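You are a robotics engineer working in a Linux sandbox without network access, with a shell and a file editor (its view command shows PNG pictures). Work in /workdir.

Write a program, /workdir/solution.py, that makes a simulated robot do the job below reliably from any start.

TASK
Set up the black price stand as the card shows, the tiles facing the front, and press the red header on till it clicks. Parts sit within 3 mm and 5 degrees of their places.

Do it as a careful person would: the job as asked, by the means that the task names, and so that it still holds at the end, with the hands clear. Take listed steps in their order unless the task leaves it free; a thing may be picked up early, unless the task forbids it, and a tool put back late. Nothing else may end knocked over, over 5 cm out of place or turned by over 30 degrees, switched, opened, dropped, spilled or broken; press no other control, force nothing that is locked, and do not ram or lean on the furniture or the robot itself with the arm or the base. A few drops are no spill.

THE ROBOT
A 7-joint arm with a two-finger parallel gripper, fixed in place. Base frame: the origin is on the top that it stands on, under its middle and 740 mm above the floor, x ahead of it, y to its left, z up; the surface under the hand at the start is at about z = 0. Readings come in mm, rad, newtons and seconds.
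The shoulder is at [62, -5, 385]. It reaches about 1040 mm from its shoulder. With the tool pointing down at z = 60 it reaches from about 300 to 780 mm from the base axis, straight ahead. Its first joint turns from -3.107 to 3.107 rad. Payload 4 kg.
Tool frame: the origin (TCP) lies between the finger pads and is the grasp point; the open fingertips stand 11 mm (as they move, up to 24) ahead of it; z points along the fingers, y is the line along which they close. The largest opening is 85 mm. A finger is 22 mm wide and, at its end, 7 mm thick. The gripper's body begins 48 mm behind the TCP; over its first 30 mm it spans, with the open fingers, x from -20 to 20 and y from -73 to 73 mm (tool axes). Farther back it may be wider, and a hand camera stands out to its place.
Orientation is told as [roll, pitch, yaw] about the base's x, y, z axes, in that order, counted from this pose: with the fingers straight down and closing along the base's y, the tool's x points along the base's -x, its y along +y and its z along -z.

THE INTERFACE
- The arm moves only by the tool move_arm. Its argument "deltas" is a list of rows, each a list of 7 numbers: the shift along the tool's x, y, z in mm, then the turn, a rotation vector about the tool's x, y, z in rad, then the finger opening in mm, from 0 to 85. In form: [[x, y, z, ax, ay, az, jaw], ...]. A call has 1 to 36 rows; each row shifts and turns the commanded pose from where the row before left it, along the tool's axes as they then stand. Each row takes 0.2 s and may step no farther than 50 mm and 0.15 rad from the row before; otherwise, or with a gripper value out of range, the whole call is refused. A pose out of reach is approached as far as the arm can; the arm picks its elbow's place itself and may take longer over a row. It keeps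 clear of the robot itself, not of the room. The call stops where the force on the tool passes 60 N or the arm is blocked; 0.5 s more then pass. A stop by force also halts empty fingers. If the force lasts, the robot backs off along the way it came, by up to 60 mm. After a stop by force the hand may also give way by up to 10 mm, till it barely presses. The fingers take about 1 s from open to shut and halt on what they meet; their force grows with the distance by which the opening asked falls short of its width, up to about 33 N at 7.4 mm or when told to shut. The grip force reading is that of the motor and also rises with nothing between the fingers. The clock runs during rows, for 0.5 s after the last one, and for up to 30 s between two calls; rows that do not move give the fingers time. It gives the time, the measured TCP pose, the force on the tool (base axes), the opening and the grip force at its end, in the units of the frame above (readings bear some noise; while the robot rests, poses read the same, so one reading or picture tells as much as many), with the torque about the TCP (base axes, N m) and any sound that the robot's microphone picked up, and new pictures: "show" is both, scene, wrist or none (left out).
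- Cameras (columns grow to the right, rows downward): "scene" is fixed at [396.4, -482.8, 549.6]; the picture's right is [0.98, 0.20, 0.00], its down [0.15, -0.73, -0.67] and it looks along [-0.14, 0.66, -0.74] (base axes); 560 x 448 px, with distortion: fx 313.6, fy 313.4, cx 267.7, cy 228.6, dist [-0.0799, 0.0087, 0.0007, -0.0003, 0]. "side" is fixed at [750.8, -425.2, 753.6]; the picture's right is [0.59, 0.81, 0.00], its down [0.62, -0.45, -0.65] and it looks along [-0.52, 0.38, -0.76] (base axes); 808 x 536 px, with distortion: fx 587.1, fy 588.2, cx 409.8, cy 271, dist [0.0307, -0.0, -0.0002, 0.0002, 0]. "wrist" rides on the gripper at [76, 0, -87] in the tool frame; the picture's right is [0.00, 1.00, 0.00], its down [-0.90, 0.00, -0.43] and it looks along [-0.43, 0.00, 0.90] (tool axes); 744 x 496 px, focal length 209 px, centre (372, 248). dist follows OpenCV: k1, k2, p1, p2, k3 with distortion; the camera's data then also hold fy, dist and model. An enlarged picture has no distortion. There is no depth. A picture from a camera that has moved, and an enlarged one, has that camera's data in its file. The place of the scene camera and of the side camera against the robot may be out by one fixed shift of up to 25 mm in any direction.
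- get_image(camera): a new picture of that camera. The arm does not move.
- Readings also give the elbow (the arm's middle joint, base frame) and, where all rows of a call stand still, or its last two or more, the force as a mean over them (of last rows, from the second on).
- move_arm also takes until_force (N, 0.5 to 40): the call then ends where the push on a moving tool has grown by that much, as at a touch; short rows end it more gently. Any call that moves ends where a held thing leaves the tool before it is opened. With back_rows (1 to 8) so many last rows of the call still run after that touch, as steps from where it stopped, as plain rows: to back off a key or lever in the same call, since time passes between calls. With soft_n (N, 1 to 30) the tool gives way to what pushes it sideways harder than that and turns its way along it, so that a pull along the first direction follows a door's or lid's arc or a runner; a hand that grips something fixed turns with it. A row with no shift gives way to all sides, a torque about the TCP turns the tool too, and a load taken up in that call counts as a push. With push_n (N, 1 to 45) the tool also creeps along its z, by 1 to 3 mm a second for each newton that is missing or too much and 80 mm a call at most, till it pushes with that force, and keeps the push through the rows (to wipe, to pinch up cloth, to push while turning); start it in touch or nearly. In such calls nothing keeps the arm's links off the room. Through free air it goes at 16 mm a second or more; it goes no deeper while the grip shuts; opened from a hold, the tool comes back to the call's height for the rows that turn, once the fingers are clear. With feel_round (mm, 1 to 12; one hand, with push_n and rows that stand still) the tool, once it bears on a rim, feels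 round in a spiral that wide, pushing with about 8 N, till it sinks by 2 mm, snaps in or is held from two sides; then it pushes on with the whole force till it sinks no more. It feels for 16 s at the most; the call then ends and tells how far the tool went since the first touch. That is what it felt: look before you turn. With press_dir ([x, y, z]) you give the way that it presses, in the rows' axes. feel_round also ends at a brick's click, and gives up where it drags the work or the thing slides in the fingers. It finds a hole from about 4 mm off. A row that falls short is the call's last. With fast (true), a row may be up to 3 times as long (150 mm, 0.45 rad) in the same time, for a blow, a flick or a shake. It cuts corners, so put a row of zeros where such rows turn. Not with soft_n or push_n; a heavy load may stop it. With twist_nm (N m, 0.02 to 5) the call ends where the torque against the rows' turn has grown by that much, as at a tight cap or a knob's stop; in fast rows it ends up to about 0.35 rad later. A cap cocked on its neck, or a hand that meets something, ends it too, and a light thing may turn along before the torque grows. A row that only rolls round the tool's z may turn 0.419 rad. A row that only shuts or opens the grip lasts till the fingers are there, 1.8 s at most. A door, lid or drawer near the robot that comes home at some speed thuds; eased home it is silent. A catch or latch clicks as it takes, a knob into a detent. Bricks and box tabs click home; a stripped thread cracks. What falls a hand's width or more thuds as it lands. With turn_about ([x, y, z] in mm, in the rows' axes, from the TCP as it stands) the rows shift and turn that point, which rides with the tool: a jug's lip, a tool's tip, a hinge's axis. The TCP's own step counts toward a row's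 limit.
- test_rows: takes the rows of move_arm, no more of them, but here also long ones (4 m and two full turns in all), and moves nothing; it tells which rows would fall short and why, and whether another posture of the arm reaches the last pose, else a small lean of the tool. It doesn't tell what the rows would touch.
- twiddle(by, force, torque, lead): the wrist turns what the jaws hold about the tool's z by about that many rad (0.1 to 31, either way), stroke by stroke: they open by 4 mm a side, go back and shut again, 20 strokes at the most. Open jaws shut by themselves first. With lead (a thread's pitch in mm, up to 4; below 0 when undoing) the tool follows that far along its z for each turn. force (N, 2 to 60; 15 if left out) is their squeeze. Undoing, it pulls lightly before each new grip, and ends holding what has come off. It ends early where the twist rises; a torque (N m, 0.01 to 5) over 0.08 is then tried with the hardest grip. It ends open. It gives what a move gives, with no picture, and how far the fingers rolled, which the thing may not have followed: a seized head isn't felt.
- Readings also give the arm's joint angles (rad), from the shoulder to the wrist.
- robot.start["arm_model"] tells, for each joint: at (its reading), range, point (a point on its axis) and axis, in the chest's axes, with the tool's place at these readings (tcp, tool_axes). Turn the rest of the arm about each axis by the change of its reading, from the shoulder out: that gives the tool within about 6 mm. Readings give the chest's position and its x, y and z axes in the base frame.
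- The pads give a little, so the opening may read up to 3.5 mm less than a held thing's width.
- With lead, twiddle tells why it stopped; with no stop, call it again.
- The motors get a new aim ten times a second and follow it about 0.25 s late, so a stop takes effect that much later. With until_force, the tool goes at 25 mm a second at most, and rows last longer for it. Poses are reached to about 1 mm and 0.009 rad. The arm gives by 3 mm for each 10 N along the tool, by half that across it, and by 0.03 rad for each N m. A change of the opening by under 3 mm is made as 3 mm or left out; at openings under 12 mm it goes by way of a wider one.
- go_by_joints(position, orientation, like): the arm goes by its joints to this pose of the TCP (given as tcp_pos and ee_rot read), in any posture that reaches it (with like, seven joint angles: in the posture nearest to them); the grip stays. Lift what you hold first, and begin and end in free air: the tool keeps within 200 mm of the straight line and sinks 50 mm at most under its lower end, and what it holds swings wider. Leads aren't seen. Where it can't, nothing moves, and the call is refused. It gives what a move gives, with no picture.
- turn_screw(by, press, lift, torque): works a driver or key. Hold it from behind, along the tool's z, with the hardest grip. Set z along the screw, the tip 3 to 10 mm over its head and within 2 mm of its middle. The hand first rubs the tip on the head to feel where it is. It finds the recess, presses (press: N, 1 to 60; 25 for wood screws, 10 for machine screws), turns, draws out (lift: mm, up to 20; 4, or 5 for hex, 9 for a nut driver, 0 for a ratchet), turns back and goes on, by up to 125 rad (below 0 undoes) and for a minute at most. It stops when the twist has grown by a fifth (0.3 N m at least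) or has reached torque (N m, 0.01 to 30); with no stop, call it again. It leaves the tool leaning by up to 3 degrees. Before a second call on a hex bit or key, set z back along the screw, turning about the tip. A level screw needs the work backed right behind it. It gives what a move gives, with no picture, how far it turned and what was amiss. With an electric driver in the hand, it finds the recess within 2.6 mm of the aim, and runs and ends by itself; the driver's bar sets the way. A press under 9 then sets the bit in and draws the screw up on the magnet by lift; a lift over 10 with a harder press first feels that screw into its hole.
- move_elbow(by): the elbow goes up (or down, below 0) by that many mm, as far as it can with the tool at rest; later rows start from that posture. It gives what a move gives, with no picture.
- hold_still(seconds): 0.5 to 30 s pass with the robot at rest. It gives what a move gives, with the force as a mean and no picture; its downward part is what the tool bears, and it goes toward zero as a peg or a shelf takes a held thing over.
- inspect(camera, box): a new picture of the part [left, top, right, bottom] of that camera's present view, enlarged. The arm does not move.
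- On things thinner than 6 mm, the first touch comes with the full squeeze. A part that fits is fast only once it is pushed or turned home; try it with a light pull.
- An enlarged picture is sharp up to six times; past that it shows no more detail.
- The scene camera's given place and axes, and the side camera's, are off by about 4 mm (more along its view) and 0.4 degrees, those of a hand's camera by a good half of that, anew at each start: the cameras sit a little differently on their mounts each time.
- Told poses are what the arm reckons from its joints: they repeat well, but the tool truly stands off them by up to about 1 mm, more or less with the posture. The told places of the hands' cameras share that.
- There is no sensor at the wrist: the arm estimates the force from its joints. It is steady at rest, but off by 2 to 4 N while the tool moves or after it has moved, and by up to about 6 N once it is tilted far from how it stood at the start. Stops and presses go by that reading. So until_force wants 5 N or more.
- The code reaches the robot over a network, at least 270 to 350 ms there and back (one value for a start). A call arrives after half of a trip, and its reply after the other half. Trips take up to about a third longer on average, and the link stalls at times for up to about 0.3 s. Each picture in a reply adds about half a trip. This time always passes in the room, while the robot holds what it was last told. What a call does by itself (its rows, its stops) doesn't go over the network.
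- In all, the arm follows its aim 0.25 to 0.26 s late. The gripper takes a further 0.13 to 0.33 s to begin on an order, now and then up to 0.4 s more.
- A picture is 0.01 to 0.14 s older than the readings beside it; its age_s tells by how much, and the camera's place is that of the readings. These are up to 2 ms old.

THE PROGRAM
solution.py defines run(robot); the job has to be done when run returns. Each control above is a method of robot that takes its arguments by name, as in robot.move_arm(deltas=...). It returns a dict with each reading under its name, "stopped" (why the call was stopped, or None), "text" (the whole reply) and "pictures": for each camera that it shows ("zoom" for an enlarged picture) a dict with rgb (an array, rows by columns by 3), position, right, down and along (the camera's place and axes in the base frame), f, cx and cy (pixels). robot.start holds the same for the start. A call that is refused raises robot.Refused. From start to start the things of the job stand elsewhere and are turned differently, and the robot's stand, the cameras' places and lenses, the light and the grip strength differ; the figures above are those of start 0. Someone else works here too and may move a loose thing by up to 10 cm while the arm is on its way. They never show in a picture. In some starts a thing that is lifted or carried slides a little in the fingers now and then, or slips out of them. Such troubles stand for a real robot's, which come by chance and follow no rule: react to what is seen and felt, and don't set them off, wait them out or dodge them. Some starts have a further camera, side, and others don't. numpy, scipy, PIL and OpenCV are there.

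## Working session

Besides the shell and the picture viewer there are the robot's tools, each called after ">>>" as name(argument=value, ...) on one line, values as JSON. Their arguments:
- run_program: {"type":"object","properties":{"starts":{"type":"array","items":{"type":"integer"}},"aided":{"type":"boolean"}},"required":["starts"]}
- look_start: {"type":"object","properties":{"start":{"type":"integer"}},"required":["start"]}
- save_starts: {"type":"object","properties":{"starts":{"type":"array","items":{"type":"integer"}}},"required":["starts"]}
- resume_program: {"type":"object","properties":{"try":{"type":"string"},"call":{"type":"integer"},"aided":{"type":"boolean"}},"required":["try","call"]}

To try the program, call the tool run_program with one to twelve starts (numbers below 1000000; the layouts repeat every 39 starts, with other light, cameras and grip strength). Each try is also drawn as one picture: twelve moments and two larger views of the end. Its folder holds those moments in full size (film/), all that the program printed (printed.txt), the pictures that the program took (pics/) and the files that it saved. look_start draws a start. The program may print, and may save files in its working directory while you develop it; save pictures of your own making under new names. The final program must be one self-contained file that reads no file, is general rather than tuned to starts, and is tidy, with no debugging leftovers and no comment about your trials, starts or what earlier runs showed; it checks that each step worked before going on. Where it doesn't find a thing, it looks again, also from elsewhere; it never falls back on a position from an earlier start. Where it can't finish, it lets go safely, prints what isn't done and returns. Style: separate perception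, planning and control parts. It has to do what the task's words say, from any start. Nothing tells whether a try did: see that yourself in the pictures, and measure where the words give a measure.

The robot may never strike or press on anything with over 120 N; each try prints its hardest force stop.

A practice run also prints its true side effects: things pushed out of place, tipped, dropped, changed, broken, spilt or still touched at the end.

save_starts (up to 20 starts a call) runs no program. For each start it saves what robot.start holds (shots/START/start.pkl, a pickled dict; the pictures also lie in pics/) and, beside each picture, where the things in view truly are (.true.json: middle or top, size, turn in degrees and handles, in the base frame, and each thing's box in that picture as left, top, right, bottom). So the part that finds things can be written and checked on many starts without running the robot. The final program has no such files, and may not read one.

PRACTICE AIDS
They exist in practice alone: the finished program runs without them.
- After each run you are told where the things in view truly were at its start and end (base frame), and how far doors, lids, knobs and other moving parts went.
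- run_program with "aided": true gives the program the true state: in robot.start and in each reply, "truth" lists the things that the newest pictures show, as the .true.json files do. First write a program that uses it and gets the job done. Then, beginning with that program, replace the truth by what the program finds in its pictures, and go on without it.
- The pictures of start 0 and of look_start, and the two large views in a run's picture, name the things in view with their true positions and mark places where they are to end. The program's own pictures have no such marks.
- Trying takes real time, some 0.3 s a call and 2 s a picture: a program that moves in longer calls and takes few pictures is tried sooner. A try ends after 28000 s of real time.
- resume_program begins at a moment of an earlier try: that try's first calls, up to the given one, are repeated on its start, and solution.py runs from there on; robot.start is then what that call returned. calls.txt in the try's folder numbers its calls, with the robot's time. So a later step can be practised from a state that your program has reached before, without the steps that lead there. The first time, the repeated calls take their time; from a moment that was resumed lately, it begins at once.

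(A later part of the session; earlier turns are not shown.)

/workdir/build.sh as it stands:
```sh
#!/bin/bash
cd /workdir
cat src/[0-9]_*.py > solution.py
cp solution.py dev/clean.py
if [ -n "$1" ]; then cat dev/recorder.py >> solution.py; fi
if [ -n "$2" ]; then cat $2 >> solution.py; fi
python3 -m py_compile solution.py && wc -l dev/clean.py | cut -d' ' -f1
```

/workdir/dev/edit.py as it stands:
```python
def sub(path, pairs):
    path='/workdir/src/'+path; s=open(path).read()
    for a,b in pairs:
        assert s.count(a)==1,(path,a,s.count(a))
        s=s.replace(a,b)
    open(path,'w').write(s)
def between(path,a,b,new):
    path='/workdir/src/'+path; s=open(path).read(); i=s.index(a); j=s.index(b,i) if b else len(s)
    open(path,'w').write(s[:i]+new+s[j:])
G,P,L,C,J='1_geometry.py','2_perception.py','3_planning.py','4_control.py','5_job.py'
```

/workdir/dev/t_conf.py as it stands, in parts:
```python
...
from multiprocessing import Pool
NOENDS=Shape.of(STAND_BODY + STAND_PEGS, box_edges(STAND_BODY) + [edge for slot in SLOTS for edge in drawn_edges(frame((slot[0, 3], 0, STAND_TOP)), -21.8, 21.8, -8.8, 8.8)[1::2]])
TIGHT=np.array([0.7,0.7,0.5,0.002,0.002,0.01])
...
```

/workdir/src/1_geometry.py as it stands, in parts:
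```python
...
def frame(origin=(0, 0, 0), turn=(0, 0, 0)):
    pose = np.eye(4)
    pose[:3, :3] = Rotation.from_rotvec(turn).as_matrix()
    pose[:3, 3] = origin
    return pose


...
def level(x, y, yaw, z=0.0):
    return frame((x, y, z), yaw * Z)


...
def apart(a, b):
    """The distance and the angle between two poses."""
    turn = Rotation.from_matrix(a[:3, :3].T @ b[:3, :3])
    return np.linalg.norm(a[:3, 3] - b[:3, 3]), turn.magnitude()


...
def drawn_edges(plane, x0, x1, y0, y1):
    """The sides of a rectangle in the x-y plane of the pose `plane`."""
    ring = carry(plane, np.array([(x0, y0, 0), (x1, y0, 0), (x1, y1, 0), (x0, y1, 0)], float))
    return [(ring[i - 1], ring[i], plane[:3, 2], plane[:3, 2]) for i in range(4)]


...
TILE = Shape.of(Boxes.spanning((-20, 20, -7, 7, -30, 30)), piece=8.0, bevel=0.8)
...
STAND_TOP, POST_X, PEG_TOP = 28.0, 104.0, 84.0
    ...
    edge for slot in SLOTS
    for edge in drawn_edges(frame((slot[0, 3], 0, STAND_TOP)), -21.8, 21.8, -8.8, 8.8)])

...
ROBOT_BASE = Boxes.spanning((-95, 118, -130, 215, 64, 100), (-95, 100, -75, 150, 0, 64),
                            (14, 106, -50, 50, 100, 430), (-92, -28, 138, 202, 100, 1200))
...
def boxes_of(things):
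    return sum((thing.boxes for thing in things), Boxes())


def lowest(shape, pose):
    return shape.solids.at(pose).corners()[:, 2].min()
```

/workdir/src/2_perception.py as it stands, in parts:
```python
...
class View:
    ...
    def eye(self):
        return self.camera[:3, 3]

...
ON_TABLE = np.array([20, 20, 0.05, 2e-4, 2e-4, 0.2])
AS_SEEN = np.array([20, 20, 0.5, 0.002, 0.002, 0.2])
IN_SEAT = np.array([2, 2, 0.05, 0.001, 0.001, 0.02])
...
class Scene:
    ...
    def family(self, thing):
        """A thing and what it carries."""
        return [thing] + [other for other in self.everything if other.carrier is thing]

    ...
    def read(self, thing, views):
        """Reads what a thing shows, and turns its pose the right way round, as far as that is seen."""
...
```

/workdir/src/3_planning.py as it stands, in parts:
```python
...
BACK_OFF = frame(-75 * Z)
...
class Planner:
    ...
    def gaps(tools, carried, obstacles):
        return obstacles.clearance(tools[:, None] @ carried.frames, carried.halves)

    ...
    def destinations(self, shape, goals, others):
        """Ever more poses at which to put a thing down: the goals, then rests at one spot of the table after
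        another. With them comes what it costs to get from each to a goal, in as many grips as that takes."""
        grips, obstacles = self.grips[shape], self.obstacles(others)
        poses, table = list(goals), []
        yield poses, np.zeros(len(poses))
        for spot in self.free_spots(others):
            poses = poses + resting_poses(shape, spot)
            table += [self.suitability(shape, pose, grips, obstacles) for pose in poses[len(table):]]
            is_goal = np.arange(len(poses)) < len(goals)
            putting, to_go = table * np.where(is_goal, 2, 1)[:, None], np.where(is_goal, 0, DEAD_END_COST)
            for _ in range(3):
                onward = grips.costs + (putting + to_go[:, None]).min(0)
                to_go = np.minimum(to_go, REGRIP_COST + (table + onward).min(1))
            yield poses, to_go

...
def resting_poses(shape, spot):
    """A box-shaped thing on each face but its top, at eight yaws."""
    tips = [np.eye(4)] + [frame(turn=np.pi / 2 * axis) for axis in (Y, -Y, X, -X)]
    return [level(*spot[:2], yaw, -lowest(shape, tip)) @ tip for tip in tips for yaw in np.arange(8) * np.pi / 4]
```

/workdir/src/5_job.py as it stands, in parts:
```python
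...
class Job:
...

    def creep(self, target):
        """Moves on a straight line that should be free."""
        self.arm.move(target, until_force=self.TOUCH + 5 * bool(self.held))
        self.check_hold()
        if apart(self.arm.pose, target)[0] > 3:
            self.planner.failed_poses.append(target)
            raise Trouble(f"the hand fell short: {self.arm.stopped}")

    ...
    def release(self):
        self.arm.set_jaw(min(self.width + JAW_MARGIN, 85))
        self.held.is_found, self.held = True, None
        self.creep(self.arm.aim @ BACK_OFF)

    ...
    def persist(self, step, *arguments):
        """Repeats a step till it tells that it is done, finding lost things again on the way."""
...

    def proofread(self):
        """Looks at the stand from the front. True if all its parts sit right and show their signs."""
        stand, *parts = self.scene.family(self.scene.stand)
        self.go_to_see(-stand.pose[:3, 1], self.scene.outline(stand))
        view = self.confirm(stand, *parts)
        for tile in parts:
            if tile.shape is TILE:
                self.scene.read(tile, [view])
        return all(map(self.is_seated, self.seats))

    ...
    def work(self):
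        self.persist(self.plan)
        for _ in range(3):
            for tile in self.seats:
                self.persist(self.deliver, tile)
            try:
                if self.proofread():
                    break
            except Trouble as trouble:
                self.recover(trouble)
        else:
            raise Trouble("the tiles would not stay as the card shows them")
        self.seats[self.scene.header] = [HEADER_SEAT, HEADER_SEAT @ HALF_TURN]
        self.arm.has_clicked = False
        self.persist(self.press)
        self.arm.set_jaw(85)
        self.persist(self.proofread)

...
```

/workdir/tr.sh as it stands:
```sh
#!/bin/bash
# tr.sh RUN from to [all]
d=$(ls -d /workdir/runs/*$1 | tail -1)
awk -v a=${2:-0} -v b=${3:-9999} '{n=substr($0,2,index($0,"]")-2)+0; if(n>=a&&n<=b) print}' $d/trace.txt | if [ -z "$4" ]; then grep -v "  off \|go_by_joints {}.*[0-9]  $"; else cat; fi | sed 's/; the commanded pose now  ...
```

```bash
cd /workdir && for r in 020_start13 020_start16; do echo == $r; n=$(grep "header is not where" runs/$r/trace.txt | head -1 | sed 's/^\[ *\([0-9]*\)\].*/\1/'); ./tr.sh $r $((n-12)) $((n+48)) | grep -v "move_arm {}\|evidence\|in_hand" | sed 's/ lens \[.*//; s/ tw\[[^]]*\]//' | cut -c1-175; done
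```

```text
== 020_start13
[352]   put header (490.6 -100.0 219.5 y-123.5 t89.9) -> (490.0 50.0 18.0 y90.0 t0.0) cost 11.9 w22 lean 30/60 grip [-107.3    -1.01   13.52]
[358]     move_arm uf15.0} [491.2 -57.2  53. ] F [-0.1 -3.1 -0.7] w 22.0  
[360]     move_arm uf15.0} [491.1 -57.1  48.5] F [ 2.2 -2.2 -0.9] w 22.0  
[361]     move_arm uf10.0} [490.8 -56.9  33.9] F [-0.4 -2.1 -0.6] w 22.0 STOP stopped in row 14: touch 
[363]     move_arm uf10.0} [ 491.  -121.5   73.2] F [ 0.6 -0.2 -2.7] w 38.3  
[364] confirm header False (490.0 50.0 18.0 y90.0 t0.0) m0.66/50 err[-0.0 3.0 -16.0 y-0.0 tilt9]
[364] RECOVER the header is not where it was
[365]     move_arm uf20} [ 492.1 -172.3  105.7] F [ 0.2 -2.2 -1.8] w 38.3  
[366]     move_arm uf20} [ 492.1 -171.   182.1] F [ 0.4 -1.6 -3.7] w 38.3  
[373] tumbled header (492.6 50.5 30.8 y90.3 t110.7)err[0.5 0.4 -3.2 y0.3 tilt9] (496.4 47.8 21.7 y-92.5 t176.8)err[-2.2 -3.4 -12.3 y-2.5 tilt9] (487.9 48.8 36.9 y90.3 t26.3)er
[377] settle header True (491.7 52.8 34.0 y90.2 t110.6) m0.87/94 err[2.8 1.3 -0.0 y0.2 tilt9]
[377] read header True (491.7 52.8 34.0 y90.2 t69.4)
[377] move header (491.7 52.8 34.0 y90.2 t69.4) -> (490.0 50.0 114.0 y-45.0 t90.0) cost 23.6 w36 lean 42/45 grip [-19.31  10.69   0.  ]
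[380] confirm header True (493.2 48.6 33.5 y90.1 t69.4) m0.81/31 err[-1.4 -0.2 -0.5 y0.1 tilt9]
[381]     move_arm uf10.0} [481.6  46.1  63.2] F [0.6 3.1 0. ] w 52.4  
[382] confirm header True (493.0 44.0 33.3 y90.0 t69.4) m0.85/27 err[-6.0 -0.0 -0.7 y0.0 tilt9]
[383]     move_arm uf10.0} [489.   23.2  40.5] F [1.5 2.  0.9] w 52.4  
[384] RECOVER the fingers did not shut on the header
[386]     move_arm uf20} [474.6  60.7  85.8] F [ 1.   0.5 -1.6] w 32.4  
[387]     move_arm uf20} [473.3  60.9 194.8] F [ 1.7  1.5 -1.1] w 32.4  
[394] tumbled header (501.2 51.3 33.5 y-90.1 t170.8)err[-0.7 0.8 0.5 y-0.1 tilt9] (501.2 56.9 34.2 y89.9 t170.9)err[4.9 0.8 1.2 y-0.1 tilt9] (492.9 50.3 50.6 y89.9 t59.5)err[-
[398] settle header True (501.1 52.2 33.0 y-90.1 t171.5) m0.91/131 err[0.2 0.9 0.0 y-0.1 tilt9]
[398] read header True (501.1 52.2 33.0 y-90.1 t8.5)
[398] move header (501.1 52.2 33.0 y-90.1 t8.5) -> (488.8 186.0 91.9 y-146.3 t0.0) cost 0.9 w22 lean 8/0 grip [-0.    0.   16.24]
[401] confirm header True (500.8 51.7 33.4 y-89.9 t8.4) m1.00/42 err[-0.3 1.2 0.4 y0.1 tilt9]
[402]     move_arm uf10.0} [504.1  45.8  79. ] F [ 0.2 -0.2  0.2] w 38.3  
[403] confirm header True (500.9 55.8 33.3 y-90.0 t8.4) m1.00/32 err[3.8 1.1 0.3 y0.0 tilt9]
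[404]     move_arm uf10.0} [502.3  53.2  49.3] F [-0.3 -0.7 -0.4] w 38.3  
[406]     move_arm uf15.0} [502.1  53.6 154.4] F [ 0.3 -0.1 -2.7] w 22.0  
[407]   put header (500.9 56.2 138.7 y-90.1 t8.5) -> (488.8 186.0 91.9 y-146.3 t0.0) cost 1.0 w22 lean 8/0 grip [ 1.01  0.89 15.03]
[409] confirm stand True (488.4 186.6 0.0 y-146.5 t0.0) m1.00/25 err[0.7 0.0 0.0 y0.5 tilt0]
[411]     move_arm uf15.0} [487.8 185.5 127.4] F [ 0.2  0.  -0.9] w 22.0  
[412] confirm stand True (488.3 186.7 0.1 y-146.5 t0.0) m1.00/24 err[0.7 -0.1 0.1 y0.5 tilt0]
== 020_start16
[233] tumbled header (332.3 -282.1 19.1 y177.2 t0.2)err[-0.6 -1.2 1.1 y0.2 tilt0] (381.4 -380.6 48.8 y-176.4 t30.3)err[53.6 -97.0 30.8 y6.6 tilt0] (373.2 -284.1 19.0 y-2.8 t17
[237] settle header True (332.7 -281.8 18.1 y177.2 t0.0) m1.00/134 err[-0.2 -0.8 0.1 y0.2 tilt0]
[237] read header True (332.7 -281.8 18.1 y177.2 t0.0)
[237] move header (332.7 -281.8 18.1 y177.2 t0.0) -> (369.6 -191.6 91.4 y-7.9 t0.1) cost 0.7 w22 lean 0/0 grip [-0.    0.   16.24]
[240] confirm header True (332.3 -281.9 18.3 y177.3 t0.0) m1.00/42 err[-0.6 -1.0 0.3 y0.3 tilt0]
[241]     move_arm uf10.0} [ 332.1 -281.5   64.6] F [ 1.1 -0.9  2.1] w 38.1  
[242] confirm header False (332.3 -281.9 18.3 y177.3 t0.0) m0.25/32 err[-71.3 -12.4 0.3 y-0.7 tilt0]
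[242] RECOVER the header is not where it was
[243]     move_arm uf20} [ 332.3 -281.4  124.3] F [ 0.6 -0.1 -0.5] w 38.1  
[244]     move_arm uf20} [ 332.9 -281.7  164.8] F [ 1.7 -1.5 -0.1] w 38.1  
[251] tumbled header (404.0 -273.2 17.1 y178.0 t179.6)err[0.0 -1.2 -0.9 y-0.0 tilt0] (403.8 -277.8 20.5 y-2.0 t78.4)err[-0.0 -5.8 2.5 y-0.0 tilt0] (404.0 -268.4 19.6 y-1.8 t17
[255] settle header True (403.7 -273.4 18.0 y178.0 t180.0) m1.00/134 err[-0.2 -1.4 -0.0 y0.0 tilt0]
[255] read header True (403.7 -273.4 18.0 y178.0 t0.0)
[255] move header (403.7 -273.4 18.0 y178.0 t0.0) -> (369.6 -191.6 91.4 y172.1 t0.1) cost 1.0 w22 lean 0/0 grip [30.    0.   16.24]
[258] confirm header True (404.0 -273.2 18.4 y178.0 t0.0) m1.00/42 err[0.1 -1.2 0.4 y0.0 tilt0]
[259]     move_arm uf10.0} [ 374.  -272.8   65.1] F [ 0.5 -2.6  2.2] w 38.1  
[260] confirm header True (404.0 -272.9 17.9 y178.0 t0.0) m1.00/32 err[0.1 -0.9 -0.1 y-0.0 tilt0]
[261]     move_arm uf10.0} [ 374.1 -272.3   33.9] F [ 0.1 -0.8  0.6] w 38.1  
[263]     move_arm uf15.0} [ 373.6 -271.9  139.2] F [ 1.8 -1.   0.7] w 21.9  
[264]   put header (403.6 -272.9 122.9 y178.0 t0.2) -> (369.6 -191.6 91.4 y172.1 t0.1) cost 1.0 w22 lean 0/0 grip [30.35  0.64 16.08]
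[267] confirm stand True (369.6 -191.2 -0.2 y-7.9 t0.0) m1.00/31 err[-0.3 -0.3 -0.2 y0.1 tilt0]
[269]     move_arm uf15.0} [ 338.4 -187.6  131.7] F [ 1.3 -1.   1.1] w 21.9  
[270] confirm stand True (369.3 -191.4 -0.3 y-7.9 t0.0) m1.00/30 err[-0.6 -0.5 -0.3 y0.1 tilt0]
[272]     move_arm uf15.0} [ 338.6 -187.7  129.1] F [ 0.9 -1.   1.4] w 21.9  
[273]     move_arm uf10.0} [ 339.6 -187.6  109.4] F [ 1.2 -0.6  2.3] w 21.9 STOP stopped in row 19: touch 
[275]     move_arm uf10.0} [ 339.3 -188.   184.1] F [ 0.7  0.  -0.3] w 38.1  
[276] confirm stand True (369.1 -191.9 0.2 y-7.8 t0.1) m0.98/82 err[0.3 -0.9 0.2 y0.2 tilt0]
[276] confirm header True (367.8 -191.7 92.2 y172.1 t0.1) m0.95/42 err[-1.1 -0.9 -0.8 y0.1 tilt0]
[279] confirm stand True (369.8 -191.9 -0.2 y-7.9 t0.1) m1.00/57 err[0.9 -0.8 -0.2 y0.1 tilt0]
[279] confirm header True (369.9 -192.0 91.8 y172.2 t0.1) m1.00/22 err[1.1 -0.9 -1.2 y0.2 tilt0]
[280]     move_arm uf10.0} [ 369.1 -191.5  146.3] F [-1.2 -0.2  0.8] w 0.0  
[281]     move_arm uf30} [ 369.4 -191.7  134.2] F [ 0.7 -0.6  2.6] w 0.0 STOP stopped in row 18: touch HEARD snap
[286] confirm stand True (369.2 -191.9 0.0 y-7.9 t0.1) m0.97/213 err[0.3 -1.0 0.0 y0.1 tilt0]
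[286] confirm header True (369.2 -192.3 92.1 y172.1 t0.1) m1.00/67 err[0.4 -1.3 0.1 y0.1 tilt0]
[286] confirm tile True (301.2 -185.6 43.0 y-6.6 t0.1) m1.00/16 err[0.7 -3.5 0.0 y1.4 tilt0]
[286] confirm tile True (346.2 -191.0 43.0 y-7.3 t0.1) m1.00/12 err[0.6 -3.0 0.0 y0.7 tilt0]
[286] confirm tile True (436.2 -204.3 43.1 y-8.6 t0.1) m1.00/16 err[-1.4 -3.5 0.1 y-0.6 tilt0]
[286] confirm tile True (391.5 -196.6 43.0 y-8.7 t0.1) m1.00/11 err[-0.1 -2.7 0.0 y-0.7 tilt0]
[286] read tile True (301.2 -185.6 43.0 y-6.6 t0.1)
[286] read tile True (346.2 -191.0 43.0 y-7.3 t0.1)
[286] read tile True (436.2 -204.3 43.1 y-8.6 t0.1)
[286] read tile True (391.5 -196.6 43.0 y-8.7 t0.1)
[288] confirm stand True (369.0 -192.1 0.2 y-7.9 t0.1) m0.98/221 err[0.1 -1.1 0.2 y0.1 tilt0]
[288] confirm header True (369.2 -192.6 92.3 y172.1 t0.1) m1.00/67 err[0.4 -1.5 0.3 y0.1 tilt0]
[288] confirm tile True (301.0 -185.4 43.3 y-6.4 t0.1) m1.00/18 err[0.4 -3.3 0.3 y1.6 tilt0]
[288] confirm tile True (346.0 -191.1 43.2 y-7.3 t0.1) m1.00/12 err[0.4 -3.0 0.2 y0.7 tilt0]
[288] confirm tile True (436.2 -204.1 43.2 y-8.9 t0.1) m1.00/19 err[-1.4 -3.4 0.2 y-0.9 tilt0]
[288] confirm tile True (391.2 -197.2 43.2 y-8.7 t0.1) m1.00/11 err[-0.3 -3.2 0.2 y-0.7 tilt0]
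[288] read tile True (301.0 -185.4 43.3 y-6.4 t0.1)
[288] read tile True (346.0 -191.1 43.2 y-7.3 t0.1)
[288] read tile True (436.2 -204.1 43.2 y-8.9 t0.1)
[288] read tile True (391.2 -197.2 43.2 y-8.7 t0.1)
```

```bash
cd /workdir/dev && cat > e2.py <<'EOF'
from edit import *
sub(G,[('''    for edge in drawn_edges(frame((slot[0, 3], 0, STAND_TOP)), -21.8, 21.8, -8.8, 8.8)])''','''    for edge in drawn_edges(frame((slot[0, 3], 0, STAND_TOP)), -21.8, 21.8, -8.8, 8.8)[1::2]])''')])
sub(P,[('AS_SEEN = np.array([20, 20, 0.5, 0.002, 0.002, 0.2])','AS_SEEN = np.array([2.5, 2.5, 0.5, 0.002, 0.002, 0.05])')])
sub(L,[('''            poses = poses + resting_poses(shape, spot)
''','''            rests = resting_poses(shape, spot)
            poses = poses + list(rests[self.gaps(rests, shape.solids, ROBOT_BASE + boxes_of(others)) > 20])
'''),
('''    return [level(*spot[:2], yaw, -lowest(shape, tip)) @ tip for tip in tips for yaw in np.arange(8) * np.pi / 4]''',
'''    yaws = np.arange(8) * np.pi / 4
    return np.array([level(*spot[:2], yaw, -lowest(shape, tip)) @ tip for tip in tips for yaw in yaws])''')])
sub(J,[('''    def creep(self, target):''','''    def creep(self, target, tolerance=3.0):'''),
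('apart(self.arm.pose, target)[0] > 3:','apart(self.arm.pose, target)[0] > tolerance:'),
('self.creep(self.arm.aim @ BACK_OFF)','self.creep(self.arm.aim @ BACK_OFF, tolerance=10.0)'),
('''    def proofread(self):
        """Looks at the stand from the front. True if all its parts sit right and show their signs."""
        stand, *parts = self.scene.family(self.scene.stand)
''','''    def proofread(self, *parts):
        """Looks at the stand from the front. True if these parts sit right and all tiles show their signs."""
        stand = self.scene.stand
'''),
('''        for tile in parts:
            if tile.shape is TILE:
''','''        for tile in self.seats:
            if tile.shape is TILE:
'''),
('if self.proofread():','if self.proofread(*self.seats):'),
('self.persist(self.proofread)','self.persist(self.proofread, self.scene.header)'),
])
EOF
python3 e2.py && python3 -c "
import sys; sys.path.insert(0,'.')
exec(open('../src/1_geometry.py').read())
print([ (e[0],e[1]) for e in drawn_edges(np.eye(4),-21.8,21.8,-8.8,8.8)[1::2]])" && cd .. && ./build.sh dev
```

```text
[(array([-21.8,  -8.8,   0. ]), array([21.8, -8.8,  0. ])), (array([21.8,  8.8,  0. ]), array([-21.8,   8.8,   0. ]))]
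1754
```

>>> run_program(starts=[13,14,15,17,18,19,20,21,22,23,24,25], aided=true)

```text
start 13: the program ran to its end; ended at 439 s after 174 calls; force stops 0; side effects: none; picture: runs/022_start13/film.png
truly, at the start (base frame, mm): price stand middle [489.0, 187.0, 42.0], turned -147.0 degrees; currency tile middle [721.0, 333.0, 39.0], turned -99.0 degrees; number two tile middle [654.0, 417.0, 39.0], turned -99.0 degrees; number six tile middle [350.0, 16.0, 39.0], turned -149.0 degrees; number two tile middle [329.0, -90.0, 39.0], turned -149.0 degrees; sale header middle [560.0, 102.0, 11.0], turned 42.0 degrees; number nine tile middle [391.0, -53.0, 39.0], turned -149.0 degrees; tile holder middle [339.0, -37.0, 9.0], turned -149.0 degrees; number four tile middle [288.0, -21.0, 39.0], turned -149.0 degrees
truly, at the end (base frame, mm): price stand middle [489.0, 187.0, 42.0], turned -147.0 degrees; currency tile middle [547.0, 224.0, 43.0], turned -147.0 degrees; number two tile middle [508.0, 199.0, 43.0], turned -147.0 degrees; number six tile middle [470.0, 174.0, 43.0], turned -147.0 degrees; number two tile middle [431.0, 149.0, 43.0], turned -147.0 degrees; sale header middle [489.0, 187.0, 92.0], turned -147.0 degrees; number nine tile middle [642.0, 346.0, 39.0], turned -99.0 degrees; tile holder middle [687.0, 375.0, 9.0], turned -99.0 degrees; number nine tile middle [391.0, -53.0, 39.0], turned -149.0 degrees; number four tile middle [288.0, -21.0, 39.0], turned -149.0 degrees; number three tile middle [733.0, 404.0, 39.0], turned -99.0 degrees; tile holder middle [339.0, -37.0, 9.0], turned -149.0 degrees; price change card middle [758.0, 52.0, 133.0], turned -140.0 degrees
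The price stand is set up as the card shows, and the header has clicked on.
calls 173 cpu 62

start 14: the program ran to its end; ended at 358 s after 140 calls; force stops 0; side effects: none; picture: runs/022_start14/film.png
truly, at the start (base frame, mm): price stand middle [511.0, 220.0, 42.0], turned -158.0 degrees; currency tile middle [731.0, 275.0, 39.0], turned -160.0 degrees; number two tile middle [771.0, 376.0, 39.0], turned -160.0 degrees; number six tile middle [405.0, 40.0, 39.0], turned -125.0 degrees; number two tile middle [430.0, -65.0, 39.0], turned -125.0 degrees; sale header middle [629.0, 130.0, 18.0], turned -133.0 degrees; number nine tile middle [703.0, 350.0, 39.0], turned -160.0 degrees
truly, at the end (base frame, mm): price stand middle [511.0, 220.0, 42.0], turned -158.0 degrees; currency tile middle [575.0, 246.0, 43.0], turned -158.0 degrees; number two tile middle [532.0, 228.0, 43.0], turned -158.0 degrees; number six tile middle [490.0, 211.0, 43.0], turned -158.0 degrees; number two tile middle [448.0, 194.0, 43.0], turned -158.0 degrees; sale header middle [511.0, 220.0, 92.0], turned 22.0 degrees; number nine tile middle [703.0, 350.0, 39.0], turned -160.0 degrees; tile holder middle [751.0, 325.0, 9.0], turned -160.0 degrees; number nine tile middle [471.0, -6.0, 39.0], turned -125.0 degrees; number three tile middle [799.0, 301.0, 39.0], turned -160.0 degrees; tile holder middle [417.0, -12.0, 9.0], turned -125.0 degrees; number four tile middle [364.0, -19.0, 39.0], turned -125.0 degrees; price change card middle [685.0, -38.0, 133.0], turned -134.0 degrees
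The price stand is set up as the card shows, and the header has clicked on.
calls 140 cpu 31

start 15: the program ran to its end; ended at 380 s after 144 calls; force stops 0; side effects: none; picture: runs/022_start15/film.png
truly, at the start (base frame, mm): price stand middle [381.0, 316.0, 42.0], turned -3.0 degrees; currency tile middle [596.0, 329.0, 39.0], turned 179.0 degrees; number two tile middle [670.0, 407.0, 39.0], turned 179.0 degrees; number six tile middle [163.0, 325.0, 39.0], turned 147.0 degrees; number two tile middle [59.0, 297.0, 39.0], turned 147.0 degrees; sale header middle [345.0, 189.0, 18.0], turned -152.0 degrees; number four tile middle [103.0, 364.0, 39.0], turned 147.0 degrees; number nine tile middle [120.0, 258.0, 39.0], turned 147.0 degrees; tile holder middle [111.0, 311.0, 9.0], turned 147.0 degrees; number nine tile middle [598.0, 409.0, 39.0], turned 179.0 degrees; tile holder middle [633.0, 368.0, 9.0], turned 179.0 degrees; number three tile middle [668.0, 328.0, 39.0], turned 179.0 degrees
truly, at the end (base frame, mm): price stand middle [381.0, 316.0, 42.0], turned -3.0 degrees; currency tile middle [312.0, 319.0, 43.0], turned -3.0 degrees; number two tile middle [450.0, 312.0, 43.0], turned -3.0 degrees; number six tile middle [404.0, 315.0, 43.0], turned -3.0 degrees; number two tile middle [358.0, 317.0, 43.0], turned -3.0 degrees; sale header middle [381.0, 316.0, 92.0], turned 177.0 degrees; price change card middle [465.0, -2.0, 133.0], turned -179.0 degrees; number nine tile middle [120.0, 258.0, 39.0], turned 147.0 degrees; number nine tile middle [598.0, 409.0, 39.0], turned 179.0 degrees; tile holder middle [111.0, 311.0, 9.0], turned 147.0 degrees; number four tile middle [103.0, 364.0, 39.0], turned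 147.0 degrees; tile holder middle [633.0, 368.0, 9.0], turned 179.0 degrees; number three tile middle [668.0, 328.0, 39.0], turned 179.0 degrees
The price stand is set up as the card shows, and the header has clicked on.
calls 144 cpu 30

start 17: the program ran to its end; ended at 737 s after 258 calls; force stops 0; side effects: none; picture: runs/022_start17/film.png
truly, at the start (base frame, mm): price stand middle [385.0, -207.0, 42.0], turned 162.0 degrees; currency tile middle [631.0, -160.0, 39.0], turned 171.0 degrees; number two tile middle [715.0, -93.0, 39.0], turned 171.0 degrees; number six tile middle [174.0, -175.0, 39.0], turned -169.0 degrees; number two tile middle [119.0, -267.0, 39.0], turned -169.0 degrees; sale header middle [366.0, -320.0, 18.0], turned -180.0 degrees; price change card middle [350.0, -485.0, 133.0], turned 174.0 degrees; number nine tile middle [190.0, -253.0, 39.0], turned -169.0 degrees; tile holder middle [147.0, -221.0, 9.0], turned -169.0 degrees; number four tile middle [104.0, -188.0, 39.0], turned -169.0 degrees
truly, at the end (base frame, mm): price stand middle [385.0, -207.0, 42.0], turned 162.0 degrees; currency tile middle [450.0, -229.0, 43.0], turned 162.0 degrees; number two tile middle [406.0, -214.0, 43.0], turned 162.0 degrees; number six tile middle [363.0, -200.0, 43.0], turned 162.0 degrees; number two tile middle [319.0, -186.0, 43.0], turned 162.0 degrees; sale header middle [385.0, -207.0, 92.0], turned 162.0 degrees; number nine tile middle [190.0, -253.0, 39.0], turned -169.0 degrees; price change card middle [350.0, -485.0, 133.0], turned 174.0 degrees; tile holder middle [147.0, -221.0, 9.0], turned -169.0 degrees; number four tile middle [104.0, -188.0, 39.0], turned -169.0 degrees;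 number nine tile middle [644.0, -82.0, 39.0], turned 171.0 degrees; tile holder middle [673.0, -127.0, 9.0], turned 171.0 degrees; number three tile middle [702.0, -172.0, 39.0], turned 171.0 degrees
Trying again, as the tile holder was not found.
Trying again, as the tile holder was not found.
Trying again, as no place to look from.
Trying again, as the tile holder was not found.
Trying again, as not every sign of the card was found on a tile.
Trying again, as the tile holder was not found.
The price stand is set up as the card shows, and the header has clicked on.
calls 258 cpu 77

start 18: the program ran to its end; ended at 419 s after 151 calls; force stops 0; side effects: none; picture: runs/022_start18/film.png
truly, at the start (base frame, mm): price stand middle [353.0, 252.0, 42.0], turned 3.0 degrees; currency tile middle [98.0, 330.0, 39.0], turned -22.0 degrees; number two tile middle [2.0, 282.0, 39.0], turned -22.0 degrees; number six tile middle [588.0, 272.0, 39.0], turned -35.0 degrees; number two tile middle [693.0, 296.0, 39.0], turned -35.0 degrees; sale header middle [337.0, 351.0, 18.0], turned 0.0 degrees; price change card middle [411.0, 540.0, 133.0], turned 7.0 degrees; number nine tile middle [634.0, 338.0, 39.0], turned -35.0 degrees; number three tile middle [31.0, 357.0, 39.0], turned -22.0 degrees; number nine tile middle [68.0, 255.0, 39.0], turned -22.0 degrees; tile holder middle [50.0, 306.0, 9.0], turned -22.0 degrees; tile holder middle [641.0, 284.0, 9.0], turned -35.0 degrees; number four tile middle [647.0, 231.0, 39.0], turned -35.0 degrees
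truly, at the end (base frame, mm): price stand middle [355.0, 252.0, 42.0], turned 3.0 degrees; currency tile middle [286.0, 249.0, 43.0], turned 3.0 degrees; number two tile middle [332.0, 251.0, 43.0], turned 3.0 degrees; number six tile middle [377.0, 253.0, 43.0], turned 2.0 degrees; number two tile middle [423.0, 255.0, 43.0], turned 2.0 degrees; sale header middle [355.0, 252.0, 92.0], turned 3.0 degrees; price change card middle [411.0, 540.0, 133.0], turned 7.0 degrees; number nine tile middle [68.0, 255.0, 39.0], turned -22.0 degrees; number nine tile middle [634.0, 338.0, 39.0], turned -35.0 degrees; number four tile middle [647.0, 231.0, 39.0], turned -35.0 degrees; tile holder middle [641.0, 284.0, 9.0], turned -35.0 degrees; tile holder middle [50.0, 306.0, 9.0], turned -22.0 degrees; number three tile middle [31.0, 357.0, 39.0], turned -22.0 degrees
Trying again, as the stand was not found.
The price stand is set up as the card shows, and the header has clicked on.
calls 151 cpu 32

start 19: the program ran to its end; ended at 649 s after 232 calls; force stops 0; side effects: none; picture: runs/022_start19/film.png
truly, at the start (base frame, mm): price stand middle [343.0, -174.0, 42.0], turned 179.0 degrees; currency tile middle [596.0, -192.0, 39.0], turned 167.0 degrees; number two tile middle [684.0, -130.0, 39.0], turned 167.0 degrees; number six tile middle [143.0, -162.0, 39.0], turned -162.0 degrees; number two tile middle [99.0, -260.0, 39.0], turned -162.0 degrees; sale header middle [406.0, -247.0, 11.0], turned 0.0 degrees; number nine tile middle [614.0, -114.0, 39.0], turned 167.0 degrees
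truly, at the end (base frame, mm): price stand middle [343.0, -174.0, 42.0], turned 179.0 degrees; currency tile middle [412.0, -175.0, 43.0], turned 178.0 degrees; number two tile middle [274.0, -172.0, 43.0], turned 179.0 degrees; number six tile middle [320.0, -173.0, 43.0], turned 179.0 degrees; number two tile middle [366.0, -175.0, 43.0], turned 179.0 degrees; sale header middle [343.0, -174.0, 92.0], turned -1.0 degrees; number nine tile middle [168.0, -238.0, 39.0], turned -162.0 degrees; tile holder middle [121.0, -211.0, 9.0], turned -162.0 degrees; number four tile middle [75.0, -184.0, 39.0], turned -162.0 degrees; price change card middle [236.0, -455.0, 133.0], turned -180.0 degrees; number nine tile middle [614.0, -114.0, 39.0], turned 167.0 degrees; tile holder middle [640.0, -161.0, 9.0], turned 167.0 degrees; number three tile middle [666.0, -208.0, 39.0], turned 167.0 degrees
Trying again, as the tile slipped out of the fingers.
Trying again, as the tile slipped out of the fingers.
The price stand is set up as the card shows, and the header has clicked on.
calls 232 cpu 96

start 20: the program ran to its end; ended at 773 s after 286 calls; force stops 0; side effects: none; picture: runs/022_start20/film.png
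truly, at the start (base frame, mm): price stand middle [249.0, 457.0, 42.0], turned -87.0 degrees; currency tile middle [208.0, 658.0, 39.0], turned -117.0 degrees; number two tile middle [169.0, 758.0, 39.0], turned -117.0 degrees; number six tile middle [250.0, 174.0, 39.0], turned -82.0 degrees; number two tile middle [339.0, 114.0, 39.0], turned -82.0 degrees; sale header middle [350.0, 487.0, 18.0], turned -86.0 degrees; number nine tile middle [329.0, 185.0, 39.0], turned -82.0 degrees; price change card middle [529.0, 538.0, 133.0], turned -96.0 degrees; tile holder middle [294.0, 144.0, 9.0], turned -82.0 degrees; number four tile middle [259.0, 103.0, 39.0], turned -82.0 degrees
truly, at the end (base frame, mm): price stand middle [249.0, 457.0, 42.0], turned -87.0 degrees; currency tile middle [246.0, 526.0, 43.0], turned -87.0 degrees; number two tile middle [248.0, 480.0, 43.0], turned -87.0 degrees; number six tile middle [250.0, 434.0, 43.0], turned -87.0 degrees; number two tile middle [253.0, 389.0, 43.0], turned -87.0 degrees; sale header middle [249.0, 457.0, 92.0], turned -87.0 degrees; number nine tile middle [329.0, 185.0, 39.0], turned -82.0 degrees; tile holder middle [294.0, 144.0, 9.0], turned -82.0 degrees; number nine tile middle [137.0, 694.0, 39.0], turned -117.0 degrees; number four tile middle [259.0, 103.0, 39.0], turned -82.0 degrees; number three tile middle [241.0, 722.0, 39.0], turned -117.0 degrees; tile holder middle [189.0, 708.0, 9.0], turned -117.0 degrees; price change card middle [529.0, 538.0, 133.0], turned -96.0 degrees
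Trying again, as the tile slipped out of the fingers.
Trying again, as the header slipped out of the fingers.
The price stand is set up as the card shows, and the header has clicked on.
calls 286 cpu 90

start 21: the program ran to its end; ended at 575 s after 207 calls; force stops 0; side effects: none; picture: runs/022_start21/film.png
truly, at the start (base frame, mm): price stand middle [335.0, -161.0, 42.0], turned 175.0 degrees; currency tile middle [612.0, -292.0, 39.0], turned 171.0 degrees; number two tile middle [696.0, -224.0, 39.0], turned 171.0 degrees; number six tile middle [104.0, -230.0, 39.0], turned 151.0 degrees; number two tile middle [2.0, -265.0, 39.0], turned 151.0 degrees; sale header middle [431.0, -287.0, 11.0], turned -14.0 degrees; price change card middle [375.0, -457.0, 133.0], turned 178.0 degrees; number nine tile middle [625.0, -213.0, 39.0], turned 171.0 degrees; number three tile middle [684.0, -303.0, 39.0], turned 171.0 degrees; tile holder middle [654.0, -258.0, 9.0], turned 171.0 degrees
truly, at the end (base frame, mm): price stand middle [335.0, -161.0, 42.0], turned 175.0 degrees; currency tile middle [404.0, -167.0, 43.0], turned 175.0 degrees; number two tile middle [358.0, -163.0, 43.0], turned 175.0 degrees; number six tile middle [312.0, -159.0, 43.0], turned 175.0 degrees; number two tile middle [266.0, -154.0, 43.0], turned 175.0 degrees; sale header middle [335.0, -161.0, 92.0], turned -5.0 degrees; number nine tile middle [624.0, -216.0, 39.0], turned 172.0 degrees; number four tile middle [41.0, -195.0, 39.0], turned 151.0 degrees; tile holder middle [53.0, -247.0, 9.0], turned 151.0 degrees
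Trying again, as the tile slipped out of the fingers.
Trying again, as the header is not where it was.
The price stand is set up as the card shows, and the header has clicked on.
calls 207 cpu 99

start 22: the program ran to its end; ended at 356 s after 150 calls; force stops 0; side effects: none; picture: runs/022_start22/film.png
truly, at the start (base frame, mm): price stand middle [313.0, 384.0, 42.0], turned 107.0 degrees; currency tile middle [294.0, 139.0, 39.0], turned 82.0 degrees; number two tile middle [363.0, 57.0, 39.0], turned 82.0 degrees; number six tile middle [356.0, 619.0, 39.0], turned 121.0 degrees; number two tile middle [250.0, 639.0, 39.0], turned 121.0 degrees; sale header middle [181.0, 372.0, 18.0], turned 84.0 degrees; number nine tile middle [287.0, 577.0, 39.0], turned 121.0 degrees; tile holder middle [303.0, 629.0, 9.0], turned 121.0 degrees; number four tile middle [319.0, 680.0, 39.0], turned 121.0 degrees; price change card middle [13.0, 454.0, 133.0], turned 87.0 degrees; number nine tile middle [373.0, 129.0, 39.0], turned 82.0 degrees
truly, at the end (base frame, mm): price stand middle [313.0, 384.0, 42.0], turned 107.0 degrees; currency tile middle [333.0, 317.0, 43.0], turned 107.0 degrees; number two tile middle [320.0, 361.0, 43.0], turned 107.0 degrees; number six tile middle [306.0, 405.0, 43.0], turned 107.0 degrees; number two tile middle [293.0, 449.0, 43.0], turned 107.0 degrees; sale header middle [313.0, 384.0, 92.0], turned 107.0 degrees; number nine tile middle [287.0, 577.0, 39.0], turned 121.0 degrees; tile holder middle [303.0, 629.0, 9.0], turned 121.0 degrees; number nine tile middle [373.0, 129.0, 39.0], turned 82.0 degrees; number four tile middle [319.0, 680.0, 39.0], turned 121.0 degrees; tile holder middle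 [329.0, 98.0, 9.0], turned 82.0 degrees; price change card middle [13.0, 454.0, 133.0], turned 87.0 degrees; number three tile middle [284.0, 68.0, 39.0], turned 82.0 degrees
Trying again, as the stand was not found.
The price stand is set up as the card shows, and the header has clicked on.
calls 150 cpu 32

start 23: the program ran to its end; ended at 415 s after 169 calls; force stops 0; side effects: none; picture: runs/022_start23/film.png
truly, at the start (base frame, mm): price stand middle [506.0, 74.0, 42.0], turned 21.0 degrees; currency tile middle [310.0, -43.0, 39.0], turned 64.0 degrees; number two tile middle [351.0, -142.0, 39.0], turned 64.0 degrees; number six tile middle [720.0, 224.0, 39.0], turned 20.0 degrees; number two tile middle [759.0, 324.0, 39.0], turned 20.0 degrees; sale header middle [406.0, 143.0, 18.0], turned 48.0 degrees; price change card middle [299.0, 262.0, 133.0], turned 42.0 degrees; number nine tile middle [692.0, 299.0, 39.0], turned 20.0 degrees; tile holder middle [740.0, 274.0, 9.0], turned 20.0 degrees; number four tile middle [787.0, 249.0, 39.0], turned 20.0 degrees; number nine tile middle [382.0, -78.0, 39.0], turned 64.0 degrees
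truly, at the end (base frame, mm): price stand middle [506.0, 74.0, 42.0], turned 21.0 degrees; currency tile middle [442.0, 49.0, 43.0], turned 21.0 degrees; number two tile middle [484.0, 65.0, 43.0], turned 21.0 degrees; number six tile middle [527.0, 81.0, 43.0], turned 21.0 degrees; number two tile middle [570.0, 98.0, 43.0], turned 20.0 degrees; sale header middle [506.0, 74.0, 92.0], turned 21.0 degrees; number nine tile middle [382.0, -78.0, 39.0], turned 64.0 degrees; tile holder middle [330.0, -93.0, 9.0], turned 64.0 degrees; number three tile middle [278.0, -108.0, 39.0], turned 64.0 degrees; price change card middle [299.0, 262.0, 133.0], turned 42.0 degrees; number nine tile middle [692.0, 299.0, 39.0], turned 20.0 degrees; number four tile middle [787.0, 249.0, 39.0], turned 20.0 degrees; tile holder middle [739.0, 274.0, 9.0], turned 20.0 degrees
Trying again, as the stand was not found.
Trying again, as the header is not where it was.
The price stand is set up as the card shows, and the header has clicked on.
calls 169 cpu 39

start 24: the program ran to its end; ended at 329 s after 143 calls; force stops 0; side effects: none; picture: runs/022_start24/film.png
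truly, at the start (base frame, mm): price stand middle [291.0, 450.0, 42.0], turned -96.0 degrees; currency tile middle [381.0, 645.0, 39.0], turned -101.0 degrees; number two tile middle [317.0, 732.0, 39.0], turned -101.0 degrees; number six tile middle [259.0, 245.0, 39.0], turned -108.0 degrees; number two tile middle [314.0, 152.0, 39.0], turned -108.0 degrees; sale header middle [382.0, 438.0, 18.0], turned -96.0 degrees
truly, at the end (base frame, mm): price stand middle [291.0, 450.0, 42.0], turned -96.0 degrees; currency tile middle [298.0, 519.0, 43.0], turned -96.0 degrees; number two tile middle [294.0, 473.0, 43.0], turned -96.0 degrees; number six tile middle [289.0, 427.0, 43.0], turned -96.0 degrees; number two tile middle [284.0, 381.0, 43.0], turned -96.0 degrees; sale header middle [291.0, 450.0, 92.0], turned -96.0 degrees; number nine tile middle [303.0, 661.0, 39.0], turned -101.0 degrees; price change card middle [559.0, 439.0, 133.0], turned -88.0 degrees; number nine tile middle [336.0, 221.0, 39.0], turned -108.0 degrees; tile holder middle [349.0, 689.0, 9.0], turned -101.0 degrees; tile holder middle [287.0, 198.0, 9.0], turned -108.0 degrees; number three tile middle [395.0, 716.0, 39.0], turned -101.0 degrees; number four tile middle [238.0, 176.0, 39.0], turned -108.0 degrees
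The price stand is set up as the card shows, and the header has clicked on.
calls 143 cpu 30

start 25: the program ran to its end; ended at 342 s after 148 calls; force stops 0; side effects: none; picture: runs/022_start25/film.png
truly, at the start (base frame, mm): price stand middle [356.0, -247.0, 42.0], turned -172.0 degrees; currency tile middle [578.0, -212.0, 39.0], turned 170.0 degrees; number two tile middle [662.0, -146.0, 39.0], turned 170.0 degrees; number six tile middle [77.0, -234.0, 39.0], turned -169.0 degrees; number two tile middle [22.0, -326.0, 39.0], turned -169.0 degrees; sale header middle [350.0, -330.0, 18.0], turned 180.0 degrees; number nine tile middle [591.0, -134.0, 39.0], turned 170.0 degrees; number three tile middle [649.0, -224.0, 39.0], turned 170.0 degrees; tile holder middle [620.0, -179.0, 9.0], turned 170.0 degrees; price change card middle [451.0, -476.0, 133.0], turned 177.0 degrees
truly, at the end (base frame, mm): price stand middle [356.0, -247.0, 42.0], turned -172.0 degrees; currency tile middle [425.0, -238.0, 43.0], turned -172.0 degrees; number two tile middle [379.0, -244.0, 43.0], turned -172.0 degrees; number six tile middle [333.0, -251.0, 43.0], turned -172.0 degrees; number two tile middle [288.0, -257.0, 43.0], turned -172.0 degrees; sale header middle [356.0, -247.0, 92.0], turned 8.0 degrees; price change card middle [451.0, -476.0, 133.0], turned 177.0 degrees; number nine tile middle [591.0, -134.0, 39.0], turned 170.0 degrees; number nine tile middle [93.0, -312.0, 39.0], turned -169.0 degrees; tile holder middle [620.0, -179.0, 9.0], turned 170.0 degrees; number three tile middle [649.0, -224.0, 39.0], turned 170.0 degrees; tile holder middle [50.0, -280.0, 9.0], turned -169.0 degrees; number four tile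 middle [7.0, -248.0, 39.0], turned -169.0 degrees
The price stand is set up as the card shows, and the header has clicked on.
calls 148 cpu 31
```

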